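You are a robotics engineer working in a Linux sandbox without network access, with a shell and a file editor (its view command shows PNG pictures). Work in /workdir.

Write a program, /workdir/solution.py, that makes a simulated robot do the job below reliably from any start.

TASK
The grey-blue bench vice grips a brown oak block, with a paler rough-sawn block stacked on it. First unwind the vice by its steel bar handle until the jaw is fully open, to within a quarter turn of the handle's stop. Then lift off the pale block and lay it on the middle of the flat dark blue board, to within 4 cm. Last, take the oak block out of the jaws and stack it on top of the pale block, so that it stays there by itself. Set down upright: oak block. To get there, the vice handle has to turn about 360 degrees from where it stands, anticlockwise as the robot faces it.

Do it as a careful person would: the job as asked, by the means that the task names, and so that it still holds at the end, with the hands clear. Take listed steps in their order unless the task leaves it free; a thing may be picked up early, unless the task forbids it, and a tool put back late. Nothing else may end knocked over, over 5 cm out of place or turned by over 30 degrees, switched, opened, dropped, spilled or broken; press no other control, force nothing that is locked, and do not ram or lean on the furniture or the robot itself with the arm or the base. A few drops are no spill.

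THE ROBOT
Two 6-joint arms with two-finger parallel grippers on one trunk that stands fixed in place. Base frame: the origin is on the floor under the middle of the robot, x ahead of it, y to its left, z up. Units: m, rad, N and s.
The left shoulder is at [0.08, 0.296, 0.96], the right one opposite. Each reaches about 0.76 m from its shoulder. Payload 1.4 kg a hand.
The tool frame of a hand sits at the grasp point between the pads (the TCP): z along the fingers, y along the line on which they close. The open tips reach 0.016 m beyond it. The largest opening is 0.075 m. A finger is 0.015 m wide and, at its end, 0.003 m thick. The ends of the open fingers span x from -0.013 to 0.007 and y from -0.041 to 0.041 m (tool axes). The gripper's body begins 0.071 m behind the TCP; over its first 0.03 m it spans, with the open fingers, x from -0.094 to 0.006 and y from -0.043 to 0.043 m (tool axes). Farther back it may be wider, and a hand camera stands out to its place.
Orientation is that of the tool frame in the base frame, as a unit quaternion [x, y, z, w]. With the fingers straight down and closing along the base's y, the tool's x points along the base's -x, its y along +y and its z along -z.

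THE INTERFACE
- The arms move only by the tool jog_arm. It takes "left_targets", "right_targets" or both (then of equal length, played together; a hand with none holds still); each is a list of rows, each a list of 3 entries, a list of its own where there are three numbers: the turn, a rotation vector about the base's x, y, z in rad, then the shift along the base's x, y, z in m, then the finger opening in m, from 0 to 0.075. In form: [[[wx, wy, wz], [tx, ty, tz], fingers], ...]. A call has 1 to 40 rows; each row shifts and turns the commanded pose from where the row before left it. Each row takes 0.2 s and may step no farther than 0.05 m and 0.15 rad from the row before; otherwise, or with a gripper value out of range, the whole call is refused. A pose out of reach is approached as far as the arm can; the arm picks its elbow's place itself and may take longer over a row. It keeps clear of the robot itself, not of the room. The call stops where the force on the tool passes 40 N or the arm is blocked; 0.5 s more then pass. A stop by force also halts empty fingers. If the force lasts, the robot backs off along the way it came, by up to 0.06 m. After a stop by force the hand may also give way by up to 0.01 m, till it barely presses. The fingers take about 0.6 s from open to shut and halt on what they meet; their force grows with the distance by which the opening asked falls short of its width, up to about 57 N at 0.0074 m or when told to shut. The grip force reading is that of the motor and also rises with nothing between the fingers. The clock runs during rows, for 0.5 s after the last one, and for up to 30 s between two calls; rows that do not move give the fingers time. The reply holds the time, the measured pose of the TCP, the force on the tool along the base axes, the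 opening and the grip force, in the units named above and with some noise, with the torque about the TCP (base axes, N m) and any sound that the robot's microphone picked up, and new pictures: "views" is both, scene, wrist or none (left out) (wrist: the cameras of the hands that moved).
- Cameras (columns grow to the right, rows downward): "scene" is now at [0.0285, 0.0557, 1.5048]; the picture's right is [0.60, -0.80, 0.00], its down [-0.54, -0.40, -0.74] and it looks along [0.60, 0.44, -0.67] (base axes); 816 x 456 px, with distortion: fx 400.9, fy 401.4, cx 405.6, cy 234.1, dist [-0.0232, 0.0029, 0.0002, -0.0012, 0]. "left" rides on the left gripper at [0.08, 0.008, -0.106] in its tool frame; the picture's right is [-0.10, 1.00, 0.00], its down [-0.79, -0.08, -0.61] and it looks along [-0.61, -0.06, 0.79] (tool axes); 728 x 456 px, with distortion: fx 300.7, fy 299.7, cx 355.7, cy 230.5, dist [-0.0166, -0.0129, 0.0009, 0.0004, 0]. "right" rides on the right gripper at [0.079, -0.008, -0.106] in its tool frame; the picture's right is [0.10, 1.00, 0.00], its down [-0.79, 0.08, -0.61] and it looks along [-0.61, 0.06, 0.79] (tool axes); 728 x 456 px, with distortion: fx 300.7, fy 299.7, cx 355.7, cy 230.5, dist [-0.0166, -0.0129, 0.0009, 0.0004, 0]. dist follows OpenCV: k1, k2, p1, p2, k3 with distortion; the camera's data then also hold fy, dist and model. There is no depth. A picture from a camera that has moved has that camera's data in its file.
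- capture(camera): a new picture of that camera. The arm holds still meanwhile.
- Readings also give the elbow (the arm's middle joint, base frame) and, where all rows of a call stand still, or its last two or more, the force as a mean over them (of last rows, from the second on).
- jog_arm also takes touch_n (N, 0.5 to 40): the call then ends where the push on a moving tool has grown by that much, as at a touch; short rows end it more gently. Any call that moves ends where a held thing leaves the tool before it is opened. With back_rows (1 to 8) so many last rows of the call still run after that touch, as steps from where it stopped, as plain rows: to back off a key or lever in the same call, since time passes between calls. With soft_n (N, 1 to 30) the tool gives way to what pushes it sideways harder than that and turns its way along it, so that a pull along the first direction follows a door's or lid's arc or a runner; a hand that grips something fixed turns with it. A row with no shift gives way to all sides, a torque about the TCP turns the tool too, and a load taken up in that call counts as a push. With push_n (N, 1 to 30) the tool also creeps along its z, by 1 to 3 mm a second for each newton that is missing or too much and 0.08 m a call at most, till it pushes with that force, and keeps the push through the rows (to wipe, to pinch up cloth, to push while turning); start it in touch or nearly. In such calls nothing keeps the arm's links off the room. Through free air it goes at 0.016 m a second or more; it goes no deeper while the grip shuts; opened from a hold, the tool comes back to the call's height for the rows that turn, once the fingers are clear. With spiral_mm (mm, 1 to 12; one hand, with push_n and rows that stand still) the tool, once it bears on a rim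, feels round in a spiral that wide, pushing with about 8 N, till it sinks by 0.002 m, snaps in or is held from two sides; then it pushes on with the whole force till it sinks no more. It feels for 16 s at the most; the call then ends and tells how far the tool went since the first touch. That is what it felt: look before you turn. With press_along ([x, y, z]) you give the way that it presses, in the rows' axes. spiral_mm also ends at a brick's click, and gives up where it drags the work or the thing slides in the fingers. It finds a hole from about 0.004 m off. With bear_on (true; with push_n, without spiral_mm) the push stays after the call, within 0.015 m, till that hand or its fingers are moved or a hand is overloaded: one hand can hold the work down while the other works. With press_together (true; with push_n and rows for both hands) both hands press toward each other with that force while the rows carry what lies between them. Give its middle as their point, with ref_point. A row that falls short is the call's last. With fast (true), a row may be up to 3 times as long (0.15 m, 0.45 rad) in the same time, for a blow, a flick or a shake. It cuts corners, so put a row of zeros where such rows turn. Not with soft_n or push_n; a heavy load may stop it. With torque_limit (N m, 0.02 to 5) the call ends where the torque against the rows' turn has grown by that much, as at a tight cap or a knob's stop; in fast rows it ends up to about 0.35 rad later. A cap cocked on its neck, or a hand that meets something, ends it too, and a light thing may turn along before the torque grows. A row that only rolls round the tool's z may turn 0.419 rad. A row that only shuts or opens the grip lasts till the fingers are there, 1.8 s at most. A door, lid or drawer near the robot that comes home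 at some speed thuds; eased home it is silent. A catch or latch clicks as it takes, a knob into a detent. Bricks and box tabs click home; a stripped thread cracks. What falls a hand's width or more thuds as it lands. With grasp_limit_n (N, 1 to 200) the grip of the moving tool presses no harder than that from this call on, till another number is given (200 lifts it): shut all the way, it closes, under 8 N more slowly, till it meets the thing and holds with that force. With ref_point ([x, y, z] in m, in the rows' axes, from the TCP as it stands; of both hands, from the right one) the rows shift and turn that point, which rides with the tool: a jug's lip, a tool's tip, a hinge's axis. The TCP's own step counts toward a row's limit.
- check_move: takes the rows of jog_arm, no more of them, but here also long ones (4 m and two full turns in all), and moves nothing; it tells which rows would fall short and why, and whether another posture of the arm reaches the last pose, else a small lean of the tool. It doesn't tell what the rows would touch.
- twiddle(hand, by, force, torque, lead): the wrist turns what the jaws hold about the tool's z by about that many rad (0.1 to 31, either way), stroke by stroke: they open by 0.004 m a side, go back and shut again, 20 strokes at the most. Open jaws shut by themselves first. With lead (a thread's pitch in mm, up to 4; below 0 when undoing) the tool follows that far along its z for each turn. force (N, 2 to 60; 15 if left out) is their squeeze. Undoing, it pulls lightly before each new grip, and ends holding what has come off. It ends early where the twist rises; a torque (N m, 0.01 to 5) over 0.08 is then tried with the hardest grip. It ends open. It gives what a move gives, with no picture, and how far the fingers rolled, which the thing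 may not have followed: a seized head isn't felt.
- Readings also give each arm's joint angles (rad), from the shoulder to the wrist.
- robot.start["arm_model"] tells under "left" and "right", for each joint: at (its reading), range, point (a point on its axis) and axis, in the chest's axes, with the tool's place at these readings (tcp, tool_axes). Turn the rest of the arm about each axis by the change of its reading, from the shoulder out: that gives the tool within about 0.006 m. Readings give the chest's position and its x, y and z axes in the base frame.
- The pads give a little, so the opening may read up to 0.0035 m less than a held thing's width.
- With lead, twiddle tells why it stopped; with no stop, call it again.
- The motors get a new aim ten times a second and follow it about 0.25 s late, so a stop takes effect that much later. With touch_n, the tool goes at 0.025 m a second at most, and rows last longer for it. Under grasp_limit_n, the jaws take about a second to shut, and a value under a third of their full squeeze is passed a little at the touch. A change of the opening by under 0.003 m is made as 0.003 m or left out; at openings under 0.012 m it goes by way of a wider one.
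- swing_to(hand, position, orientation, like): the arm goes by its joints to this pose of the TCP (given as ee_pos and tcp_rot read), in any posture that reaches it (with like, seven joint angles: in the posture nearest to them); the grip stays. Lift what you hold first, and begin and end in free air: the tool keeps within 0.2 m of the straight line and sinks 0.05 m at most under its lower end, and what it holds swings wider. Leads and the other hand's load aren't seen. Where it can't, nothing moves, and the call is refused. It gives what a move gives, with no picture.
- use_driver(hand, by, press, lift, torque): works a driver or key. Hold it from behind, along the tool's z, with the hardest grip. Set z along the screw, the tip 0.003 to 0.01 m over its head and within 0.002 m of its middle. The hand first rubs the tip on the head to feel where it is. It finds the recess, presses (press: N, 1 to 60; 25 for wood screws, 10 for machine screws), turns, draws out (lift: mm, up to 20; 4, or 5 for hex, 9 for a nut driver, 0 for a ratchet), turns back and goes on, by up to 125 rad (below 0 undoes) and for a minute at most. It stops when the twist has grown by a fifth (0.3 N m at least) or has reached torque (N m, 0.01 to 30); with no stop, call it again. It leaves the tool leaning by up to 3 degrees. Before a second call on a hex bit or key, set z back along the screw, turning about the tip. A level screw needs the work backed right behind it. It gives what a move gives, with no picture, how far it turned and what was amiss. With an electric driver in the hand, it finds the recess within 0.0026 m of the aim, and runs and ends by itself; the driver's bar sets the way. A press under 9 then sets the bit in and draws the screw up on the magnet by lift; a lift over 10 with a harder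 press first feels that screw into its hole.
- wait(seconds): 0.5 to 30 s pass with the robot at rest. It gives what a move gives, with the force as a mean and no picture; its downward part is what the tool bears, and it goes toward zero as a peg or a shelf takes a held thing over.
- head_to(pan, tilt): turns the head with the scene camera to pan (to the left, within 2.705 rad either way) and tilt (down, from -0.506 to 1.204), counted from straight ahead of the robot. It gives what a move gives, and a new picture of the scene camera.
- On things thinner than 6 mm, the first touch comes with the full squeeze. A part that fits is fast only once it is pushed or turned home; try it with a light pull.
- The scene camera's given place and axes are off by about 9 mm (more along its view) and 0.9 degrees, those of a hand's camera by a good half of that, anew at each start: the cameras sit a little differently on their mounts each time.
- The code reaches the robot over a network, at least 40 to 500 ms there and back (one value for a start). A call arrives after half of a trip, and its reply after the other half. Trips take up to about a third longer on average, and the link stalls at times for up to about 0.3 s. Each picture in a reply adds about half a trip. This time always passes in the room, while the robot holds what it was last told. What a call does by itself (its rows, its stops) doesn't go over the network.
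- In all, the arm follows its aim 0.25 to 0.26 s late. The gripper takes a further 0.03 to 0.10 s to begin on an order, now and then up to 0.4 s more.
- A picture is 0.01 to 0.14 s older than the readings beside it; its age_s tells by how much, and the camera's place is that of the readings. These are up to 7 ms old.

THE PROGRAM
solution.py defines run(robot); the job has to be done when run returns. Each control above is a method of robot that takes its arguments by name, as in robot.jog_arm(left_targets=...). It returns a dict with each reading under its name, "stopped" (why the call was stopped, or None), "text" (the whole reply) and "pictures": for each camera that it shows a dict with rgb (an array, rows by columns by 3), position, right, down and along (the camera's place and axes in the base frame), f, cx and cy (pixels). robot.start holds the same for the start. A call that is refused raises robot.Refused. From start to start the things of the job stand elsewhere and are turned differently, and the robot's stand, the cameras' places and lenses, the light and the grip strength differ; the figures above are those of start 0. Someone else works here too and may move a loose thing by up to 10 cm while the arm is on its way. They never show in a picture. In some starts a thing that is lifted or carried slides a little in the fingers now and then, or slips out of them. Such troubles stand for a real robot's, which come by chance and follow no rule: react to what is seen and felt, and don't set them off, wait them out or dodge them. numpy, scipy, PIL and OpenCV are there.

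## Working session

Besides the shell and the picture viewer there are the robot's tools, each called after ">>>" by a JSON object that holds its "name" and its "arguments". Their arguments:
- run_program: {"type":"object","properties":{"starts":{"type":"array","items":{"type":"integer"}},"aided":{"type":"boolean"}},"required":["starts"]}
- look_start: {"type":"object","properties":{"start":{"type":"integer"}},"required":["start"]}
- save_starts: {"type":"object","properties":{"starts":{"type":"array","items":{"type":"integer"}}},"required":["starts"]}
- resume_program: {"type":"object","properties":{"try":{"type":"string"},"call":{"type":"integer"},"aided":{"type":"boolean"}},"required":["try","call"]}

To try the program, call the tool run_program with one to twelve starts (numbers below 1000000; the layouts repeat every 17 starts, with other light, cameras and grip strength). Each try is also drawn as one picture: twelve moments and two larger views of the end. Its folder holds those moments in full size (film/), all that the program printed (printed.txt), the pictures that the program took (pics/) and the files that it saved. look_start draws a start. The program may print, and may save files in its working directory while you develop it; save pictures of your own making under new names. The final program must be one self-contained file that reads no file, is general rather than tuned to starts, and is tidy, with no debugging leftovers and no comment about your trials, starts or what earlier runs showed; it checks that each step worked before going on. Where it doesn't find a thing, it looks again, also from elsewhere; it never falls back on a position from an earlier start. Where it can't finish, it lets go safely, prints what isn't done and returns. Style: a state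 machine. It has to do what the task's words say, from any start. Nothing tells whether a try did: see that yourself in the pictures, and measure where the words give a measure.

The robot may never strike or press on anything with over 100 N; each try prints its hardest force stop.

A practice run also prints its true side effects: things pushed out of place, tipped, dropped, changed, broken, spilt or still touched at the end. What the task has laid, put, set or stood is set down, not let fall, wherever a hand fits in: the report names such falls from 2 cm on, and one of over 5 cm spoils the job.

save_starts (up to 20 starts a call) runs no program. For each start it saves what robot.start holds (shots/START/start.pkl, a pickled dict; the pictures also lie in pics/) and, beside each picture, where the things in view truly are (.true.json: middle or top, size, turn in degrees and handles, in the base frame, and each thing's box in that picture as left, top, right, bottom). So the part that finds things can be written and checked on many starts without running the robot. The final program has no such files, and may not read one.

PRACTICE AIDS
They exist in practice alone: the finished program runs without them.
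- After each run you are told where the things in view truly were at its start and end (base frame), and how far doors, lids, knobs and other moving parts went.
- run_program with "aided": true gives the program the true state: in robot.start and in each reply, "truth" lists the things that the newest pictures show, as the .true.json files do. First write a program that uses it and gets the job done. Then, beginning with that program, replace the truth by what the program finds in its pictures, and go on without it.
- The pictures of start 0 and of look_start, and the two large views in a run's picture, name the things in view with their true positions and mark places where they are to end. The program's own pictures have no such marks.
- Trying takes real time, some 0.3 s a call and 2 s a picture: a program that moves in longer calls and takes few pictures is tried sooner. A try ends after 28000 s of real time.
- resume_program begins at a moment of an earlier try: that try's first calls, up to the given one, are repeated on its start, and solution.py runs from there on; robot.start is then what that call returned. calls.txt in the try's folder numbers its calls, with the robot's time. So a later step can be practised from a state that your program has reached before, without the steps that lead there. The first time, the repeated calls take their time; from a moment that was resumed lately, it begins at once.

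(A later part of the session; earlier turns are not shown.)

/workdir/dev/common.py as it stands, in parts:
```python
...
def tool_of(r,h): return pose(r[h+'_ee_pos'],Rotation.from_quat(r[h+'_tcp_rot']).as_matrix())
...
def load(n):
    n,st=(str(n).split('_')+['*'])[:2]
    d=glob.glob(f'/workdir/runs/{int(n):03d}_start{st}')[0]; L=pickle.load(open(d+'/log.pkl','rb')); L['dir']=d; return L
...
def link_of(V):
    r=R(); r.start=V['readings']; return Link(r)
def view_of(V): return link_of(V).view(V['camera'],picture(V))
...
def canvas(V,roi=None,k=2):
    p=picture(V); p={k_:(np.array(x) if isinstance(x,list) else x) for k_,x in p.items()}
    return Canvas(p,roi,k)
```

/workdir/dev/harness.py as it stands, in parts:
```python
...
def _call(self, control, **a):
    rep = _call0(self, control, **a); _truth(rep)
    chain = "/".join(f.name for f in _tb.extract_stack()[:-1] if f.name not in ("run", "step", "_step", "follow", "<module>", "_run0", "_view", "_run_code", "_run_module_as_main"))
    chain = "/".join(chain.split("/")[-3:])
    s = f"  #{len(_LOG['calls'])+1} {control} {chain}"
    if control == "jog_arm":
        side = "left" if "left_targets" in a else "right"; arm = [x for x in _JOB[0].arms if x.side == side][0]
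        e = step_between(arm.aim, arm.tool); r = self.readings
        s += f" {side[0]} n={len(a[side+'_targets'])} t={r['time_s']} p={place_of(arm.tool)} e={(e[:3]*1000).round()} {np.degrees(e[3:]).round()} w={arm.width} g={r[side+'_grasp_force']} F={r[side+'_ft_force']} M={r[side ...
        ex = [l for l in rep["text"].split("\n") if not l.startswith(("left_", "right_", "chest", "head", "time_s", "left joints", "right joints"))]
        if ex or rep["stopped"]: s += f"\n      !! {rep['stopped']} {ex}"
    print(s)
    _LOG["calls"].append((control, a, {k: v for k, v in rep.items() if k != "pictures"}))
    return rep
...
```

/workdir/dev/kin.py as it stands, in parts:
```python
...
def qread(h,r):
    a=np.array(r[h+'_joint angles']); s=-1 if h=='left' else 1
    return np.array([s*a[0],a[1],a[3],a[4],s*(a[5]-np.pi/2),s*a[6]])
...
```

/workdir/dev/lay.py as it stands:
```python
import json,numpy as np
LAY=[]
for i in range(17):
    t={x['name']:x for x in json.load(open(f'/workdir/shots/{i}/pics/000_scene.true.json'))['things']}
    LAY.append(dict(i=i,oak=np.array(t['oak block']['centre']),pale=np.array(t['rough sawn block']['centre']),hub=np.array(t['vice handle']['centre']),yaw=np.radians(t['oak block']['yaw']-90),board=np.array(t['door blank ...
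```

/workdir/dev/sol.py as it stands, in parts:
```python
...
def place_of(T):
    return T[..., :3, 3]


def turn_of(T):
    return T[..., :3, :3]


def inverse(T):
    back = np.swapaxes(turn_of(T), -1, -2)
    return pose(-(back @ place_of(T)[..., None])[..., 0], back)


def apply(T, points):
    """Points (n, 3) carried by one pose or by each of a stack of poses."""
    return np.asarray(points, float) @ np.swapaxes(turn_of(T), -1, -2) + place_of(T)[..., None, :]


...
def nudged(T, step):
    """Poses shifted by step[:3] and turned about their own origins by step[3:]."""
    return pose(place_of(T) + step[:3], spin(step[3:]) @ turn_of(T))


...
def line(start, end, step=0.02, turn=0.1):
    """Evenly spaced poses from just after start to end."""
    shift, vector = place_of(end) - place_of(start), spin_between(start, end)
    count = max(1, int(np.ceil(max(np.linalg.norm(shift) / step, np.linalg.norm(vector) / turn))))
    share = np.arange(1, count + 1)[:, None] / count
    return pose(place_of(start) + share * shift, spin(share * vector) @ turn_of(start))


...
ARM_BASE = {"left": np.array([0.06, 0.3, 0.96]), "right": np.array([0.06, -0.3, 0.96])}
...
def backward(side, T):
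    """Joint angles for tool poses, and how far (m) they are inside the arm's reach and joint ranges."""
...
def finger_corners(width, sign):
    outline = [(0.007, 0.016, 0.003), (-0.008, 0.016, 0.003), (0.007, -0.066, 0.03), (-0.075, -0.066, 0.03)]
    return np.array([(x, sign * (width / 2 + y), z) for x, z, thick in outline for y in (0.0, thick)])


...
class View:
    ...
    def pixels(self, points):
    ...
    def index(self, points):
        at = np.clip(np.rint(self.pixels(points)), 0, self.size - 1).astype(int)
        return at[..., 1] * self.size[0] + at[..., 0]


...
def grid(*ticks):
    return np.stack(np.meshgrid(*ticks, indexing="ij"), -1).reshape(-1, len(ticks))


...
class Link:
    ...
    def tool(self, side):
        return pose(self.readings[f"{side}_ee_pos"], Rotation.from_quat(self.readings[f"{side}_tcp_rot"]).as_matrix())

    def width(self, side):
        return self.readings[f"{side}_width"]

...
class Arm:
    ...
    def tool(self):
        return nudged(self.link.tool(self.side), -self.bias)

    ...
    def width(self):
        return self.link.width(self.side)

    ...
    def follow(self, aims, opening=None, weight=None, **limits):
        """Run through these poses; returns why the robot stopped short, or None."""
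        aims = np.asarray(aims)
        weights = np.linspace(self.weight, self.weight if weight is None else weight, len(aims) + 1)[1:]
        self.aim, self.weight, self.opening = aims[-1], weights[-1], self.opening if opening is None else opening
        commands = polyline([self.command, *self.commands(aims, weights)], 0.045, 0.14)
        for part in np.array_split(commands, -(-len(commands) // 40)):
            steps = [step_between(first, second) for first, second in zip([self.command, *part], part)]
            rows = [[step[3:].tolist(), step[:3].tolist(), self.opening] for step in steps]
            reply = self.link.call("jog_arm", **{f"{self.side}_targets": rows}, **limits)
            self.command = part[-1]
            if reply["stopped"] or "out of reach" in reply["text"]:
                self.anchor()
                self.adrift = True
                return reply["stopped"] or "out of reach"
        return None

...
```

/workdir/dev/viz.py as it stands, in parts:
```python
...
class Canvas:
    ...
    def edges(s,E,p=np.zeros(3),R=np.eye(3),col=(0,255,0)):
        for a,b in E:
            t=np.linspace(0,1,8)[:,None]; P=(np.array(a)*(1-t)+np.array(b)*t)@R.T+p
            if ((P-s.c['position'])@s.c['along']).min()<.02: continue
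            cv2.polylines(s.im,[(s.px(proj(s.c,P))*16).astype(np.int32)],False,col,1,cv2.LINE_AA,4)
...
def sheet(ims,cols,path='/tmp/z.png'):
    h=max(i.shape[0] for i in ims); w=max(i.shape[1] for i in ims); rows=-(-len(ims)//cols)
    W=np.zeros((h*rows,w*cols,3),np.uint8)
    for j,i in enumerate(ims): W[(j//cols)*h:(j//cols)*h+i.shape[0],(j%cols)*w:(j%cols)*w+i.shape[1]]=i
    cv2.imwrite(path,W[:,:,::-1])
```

```bash
cd /workdir && python dev/show.py 7_15 | grep -A22 "MOVE oak" | head -26; python dev/fits.py r7_7 14:0 17:1 r7_15 $(python - <<'E'
import sys; sys.path.insert(0,'/workdir/dev')
from common import *
L=load('7_15'); ids=[i for i,V in enumerate(L['views']) if V['camera']=='left' and V['state']=='PICK']
print(' '.join(f'{i}:1' for i in ids[:4]))
E
); ls runs/007_start7/film runs/007_start15/film
```

```text
 MOVE oak left stack d=0.053 h=0.004 pitch=15 goal=[0.752 0.315 0.992] y7
== PICK
 #109 pick/travel l n=27 t=252.9 p=[0.615 0.104 1.017] e=[-4 3 2] [0 0 0] w=0.074 F=[-7.5, 1.7, -0.7] m=96
 #110 capture pick
 #111 capture pick/take_bearings
 fit v27 take_bearings moved=[11 -10 -4] [0 -4.7 4] found=0.49 col=0.56 n=525 merit=0.26
 fit v27 take_bearings oak [0.74 -0.003 1.023] y133.8 t7.4 -true=[4 -4 29] moved=[-8 8 -1] [-0.3 0.1 -0.1] found=0.96 col=1.00 n=82 merit=0.81
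 fit v27 take_bearings oak [0.740 -0.000 1.023] y135.4 t7.3 -true=[5 -2 29] moved=[-7 10 -1] [-0.3 0.2 1.5] found=0.98 col=1.00 n=83 merit=0.83
 #112 pick/move l n=2 t=254.9 p=[0.622 0.108 1.029] e=[-1 3 12] [0 -1 0] w=0.074 F=[-0.6, 0.4, 2.2] m=100
 #113 pick/settle/hold l n=2 t=255.9 p=[0.624 0.105 1.017] e=[0 0 0] [0 0 0] w=0.074 F=[3.3, 0.7, 1.6] m=100
 #114 pick/grip/move l n=8 t=258.2 p=[0.668 0.061 0.999] e=[-7 7 1] [0 2 0] w=0.074 F=[-20.2, 7.6, 1.2] m=49
 #115 grip/settle/hold l n=2 t=259.3 p=[0.669 0.060 0.999] e=[-6 6 1] [0 3 0] w=0.074 F=[-21.1, 9.5, 5.4] m=49
 #116 grip/settle/hold l n=2 t=260.4 p=[0.67 0.06 0.998] e=[-5 6 1] [0 3 0] w=0.073 F=[-19.2, 10.6, 8.0] m=49
 #117 grip/settle/hold l n=2 t=261.4 p=[0.663 0.059 0.992] e=[-12 5 -5] [0 7 -1] w=0.074 F=[0.3, 0.8, 2.0] m=49
 !! stopped in row 2 (left hand): the force on the tool passed its limit at 40 N (the readings are from after the stop); the commanded pose is now the
pick: the left arm stopped: stopped in row 2 (left hand): the force on the tool passed its limit at 40 N (the readings are from after the stop); the commanded pose is now the measured one
 -> RECOVER cpu=2.0 turned=381 slant=356 lbias=[15 -7 16][1.1 -7.4 -1.1] rbias=[2 13 7][-0.6 -3 1]
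== RECOVER
 #118 recover/free_hand/let_go l n=2 t=262.5 p=[0.666 0.059 0.997] e=[3 1 5] [0 -1 0] w=0.074 F=[-3.3, 1.2, 1.6] m=46
 !! None ['stops so far: 1, the hardest at 40 N']
 #119 free_hand/let_go/hold l n=1 t=263.3 p=[0.666 0.059 0.997] e=[3 1 5] [0 -1 0] w=0.074 F=[-3.2, 0.8, 1.0] m=46
 !! None ['stops so far: 1, the hardest at 40 N']
 #120 free_hand/let_go/move l n=6 t=265.2 p=[0.639 0.092 1.005] e=[5 -2 -8] [0 0 0] w=0.074 F=[7.3, -1.7, 0.4] m=77
--
 MOVE oak left stack d=0.053 h=0.004 pitch=20 goal=[0.752 0.315 0.993] y1
== PICK
runs/007_start15/film:
00_0s.png
01_50s.png
02_105s.png
03_132s.png
04_176s.png
05_221s.png
06_282s.png
07_362s.png
08_405s.png
09_460s.png
10_522s.png
11_583s.png

runs/007_start7/film:
00_0s.png
01_28s.png
02_80s.png
03_104s.png
04_132s.png
05_150s.png
06_189s.png
07_217s.png
08_263s.png
09_303s.png
10_346s.png
11_367s.pngTraceback (most recent call last):
  File "/workdir/dev/show.py", line 25, in <module>
    print(l)
    ~~~~~^^^
BrokenPipeError: [Errno 32] Broken pipe
```

View /tmp/z.png

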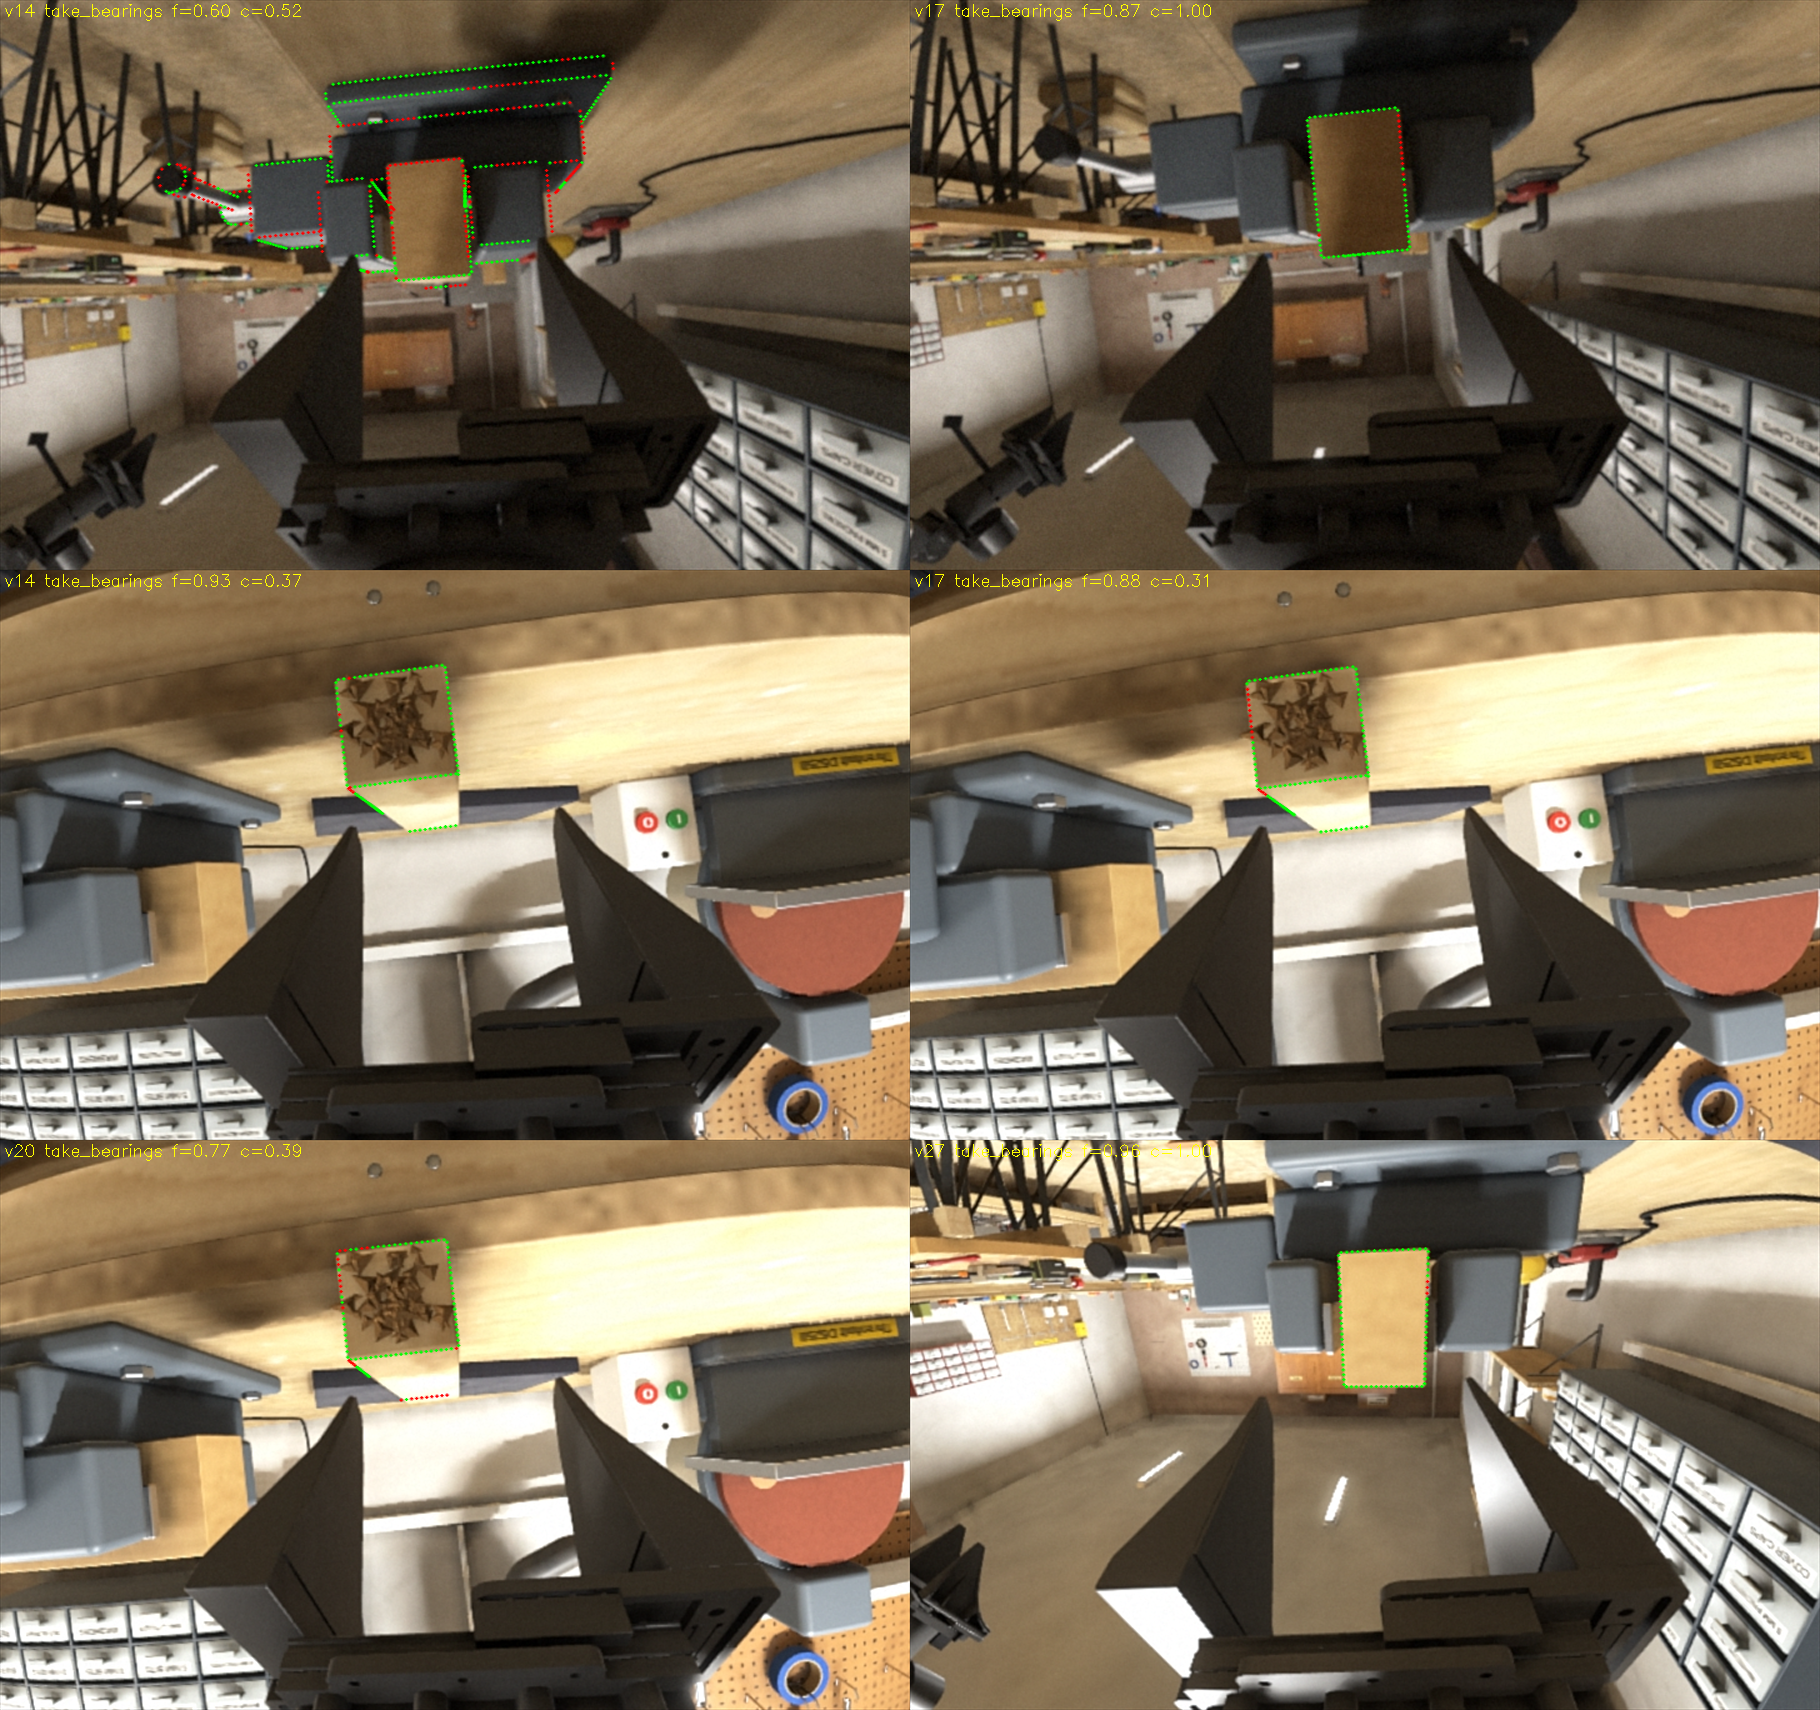

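```bash
cd /workdir && cat > /tmp/f.py <<'E'
import sys; sys.path.insert(0,'/workdir/dev')
from common import *
ims=[]
for run,v in (('7_7',14),('7_15',27),('6',16),('6',2),('7_3',2),('7_14',2)):
    L=load(run); V=L['views'][v]; link=link_of(V); side=V['camera']; T=link.tool(side); w=link.width(side)
    view=view_of(V); c0=view.pixels(apply(T,[(0,0,.016)]))[0]
    c=canvas(V,(int(c0[0]-125),int(c0[1]-25),int(c0[0]+125),int(c0[1]+85)),3.6); c.im=(255*(c.im/255.)**.6).astype(np.uint8)
    for s in (1,-1):
        P=finger_corners(w,s)
        c.edges([(P[a],P[b]) for a,b in((0,1),(2,3),(0,2),(1,3),(0,4),(1,5),(2,6),(3,7))],place_of(T),turn_of(T))
    cv2.putText(c.im,f"{run} {side} f={V['pic']['f']:.0f} age={V['pic'].get('age_s')}",(4,16),0,.55,(255,0,0),1)
    print(run,side,place_of(inverse(T)@view.frame))
    ims.append(c.im)
sheet(ims,2)
E
python /tmp/f.py
```

```text
7_7 left [ 0.078  0.008 -0.104]
7_15 left [ 0.079  0.008 -0.107]
6 left [ 0.079  0.007 -0.106]
6 right [ 0.079 -0.007 -0.107]
7_3 right [ 0.08  -0.007 -0.106]
7_14 right [ 0.08  -0.007 -0.106]
```

View /tmp/z.png

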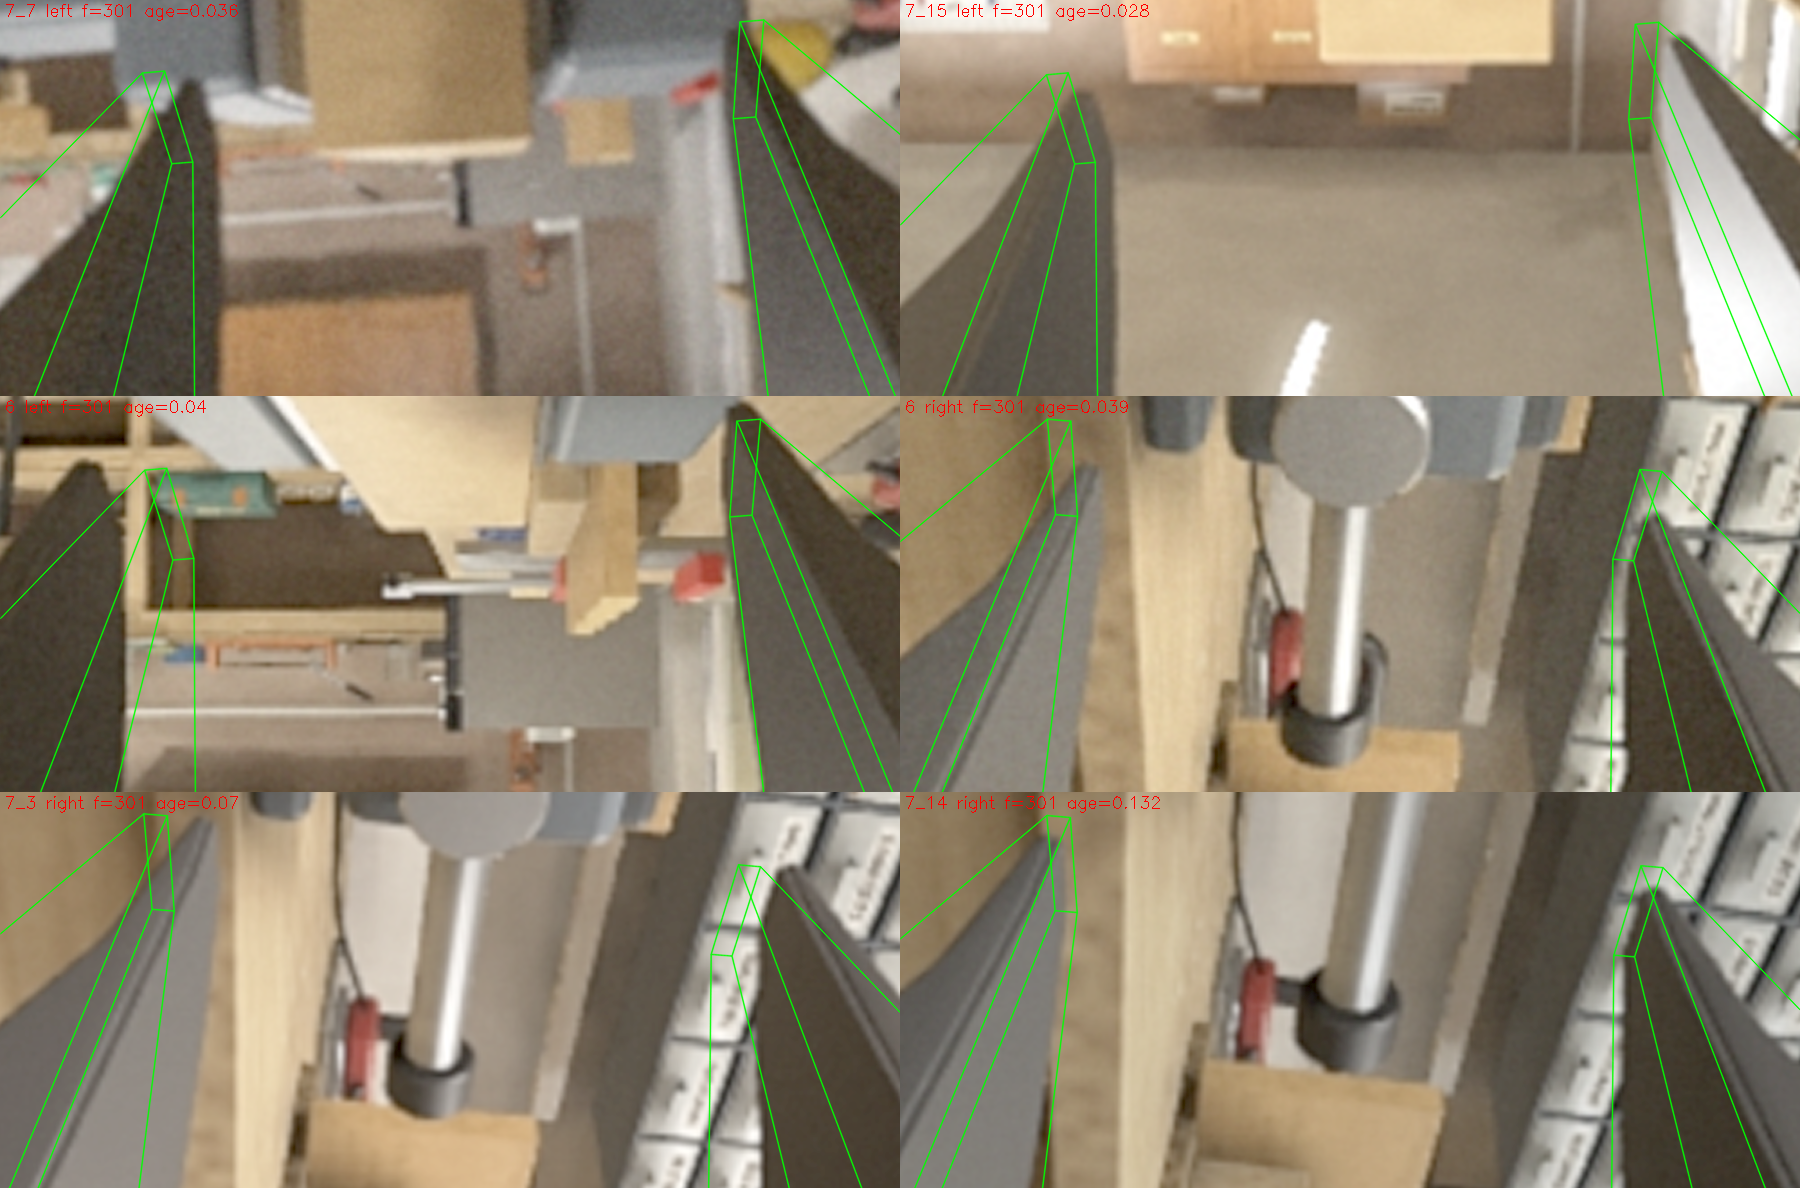

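```bash
cd /workdir && cat > /tmp/fr.py <<'E'
import sys; sys.path.insert(0,'/workdir/dev')
from common import *
D=[]
for run in ('6','7_1','7_3','7_14','7_7','7_15'):
    L=load(run); r0=L['views'][0]['readings']
    cmd={s:tool_of(r0,s) for s in ARM_BASE}; ok={s:True for s in ARM_BASE}; qm={s:np.array(r0[s+'_joint angles']) if s+'_joint angles' in r0 else None for s in ARM_BASE}
    qp={s:backward(s,cmd[s])[0] for s in ARM_BASE}
    for n,(c,a,rep) in enumerate(L['calls']):
        if c!='jog_arm': continue
        s='left' if 'left_targets' in a else 'right'; Q=[backward(s,cmd[s])[0]]
        for w,t,f in a[s+'_targets']:
            cmd[s]=nudged(cmd[s],np.r_[t,w]); Q.append(backward(s,cmd[s])[0])
        if rep['stopped'] or 'out of reach' in rep['text']: ok[s]=False
        q=backward(s,tool_of(rep,s))[0]
        if ok[s] and rep[s+'_width']>.07: D.append((run,s,n,np.array(Q),qp[s],q,len(Q)-1))
        qp[s]=q
pickle.dump(D,open('/tmp/D.pkl','wb'))
import matplotlib; matplotlib.use('Agg'); import matplotlib.pyplot as plt
f,ax=plt.subplots(2,6,figsize=(18,8))
for j in range(6):
  for k,run in enumerate(('6','7_1','7_3','7_14','7_7','7_15')):
    for run_,s,n,Q,qp,q,m in D:
        if run_!=run: continue
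        mv=Q[-1,j]-Q[max(0,len(Q)-3),j]
        ax[0,j].plot(np.clip(mv*1000,-80,80),(q[j]-Q[-1,j])*1000,'.' if s=='left' else 'x',color=f'C{k}')
        if m<=2: ax[1,j].plot(np.clip((Q[-1,j]-qp[j])*1000,-60,60),np.clip((q[j]-qp[j])*1000,-60,60),'.' if s=='left' else 'x',color=f'C{k}')
  for a in ax[:,j]: a.grid()
  ax[0,j].set_ylim(-35,35)
plt.tight_layout(); plt.savefig('/tmp/z.png')
E
python /tmp/fr.py
```

```text
Traceback (most recent call last):
  File "/tmp/fr.py", line 18, in <module>
    import matplotlib; matplotlib.use('Agg'); import matplotlib.pyplot as plt
    ^^^^^^^^^^^^^^^^^
ModuleNotFoundError: No module named 'matplotlib'
```

View /tmp/z.png

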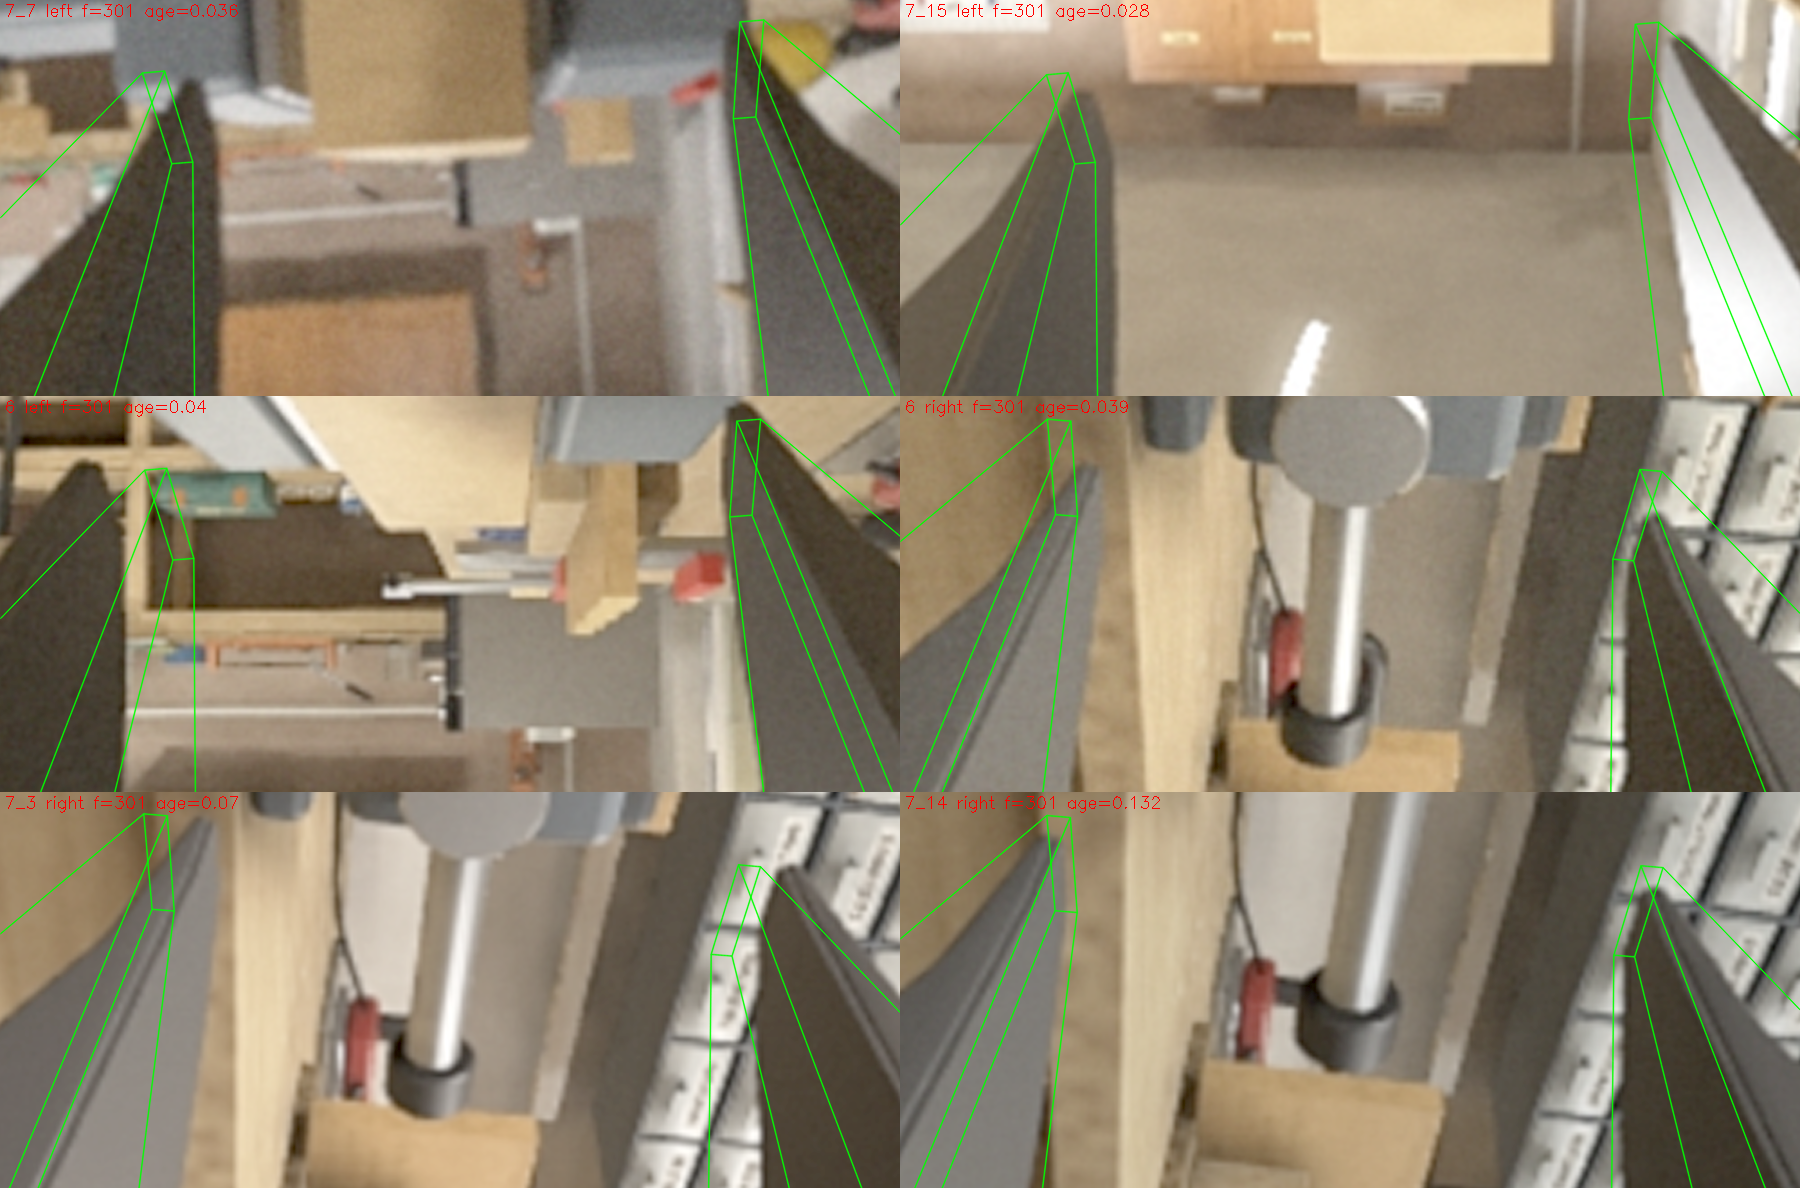

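```bash
cd /workdir && cat > /tmp/fr2.py <<'E'
import sys; sys.path.insert(0,'/workdir/dev')
from common import *
D=pickle.load(open('/tmp/D.pkl','rb')); runs=sorted({d[0] for d in D}); C=[(255,0,0),(0,160,0),(0,0,255),(200,140,0),(200,0,200),(0,170,170)]
def panel(P,sx,sy,t):
    im=np.full((240,240,3),255,np.uint8)
    for g in range(-100,101,20):
        cv2.line(im,(int(120+g*120/sx),0),(int(120+g*120/sx),240),(225,)*3 if g else (0,0,0)); cv2.line(im,(0,int(120-g*120/sy)),(240,int(120-g*120/sy)),(225,)*3 if g else (0,0,0))
    for x,y,c in P: cv2.circle(im,(int(120+np.clip(x/sx,-.97,.97)*120),int(120-np.clip(y/sy,-.97,.97)*120)),2,c,-1)
    cv2.putText(im,t,(3,12),0,.4,(0,0,0)); cv2.rectangle(im,(0,0),(239,239),(0,0,0)); return im
A=[panel([((Q[-1,j]-qp[j])*1e3,(q[j]-Q[-1,j])*1e3,C[runs.index(r)]) for r,s,n,Q,qp,q,m in D if m<=10],120,40,f'j{j} err vs demand') for j in range(6)]
B=[panel([((Q[-1,j]-Q[-4,j])*1e3,(q[j]-Q[-1,j])*1e3,C[runs.index(r)]) for r,s,n,Q,qp,q,m in D if m>10],120,40,f'j{j} travel err vs last move') for j in range(6)]
sheet(A+B,6)
E
python /tmp/fr2.py
```

```text
(no output)
```

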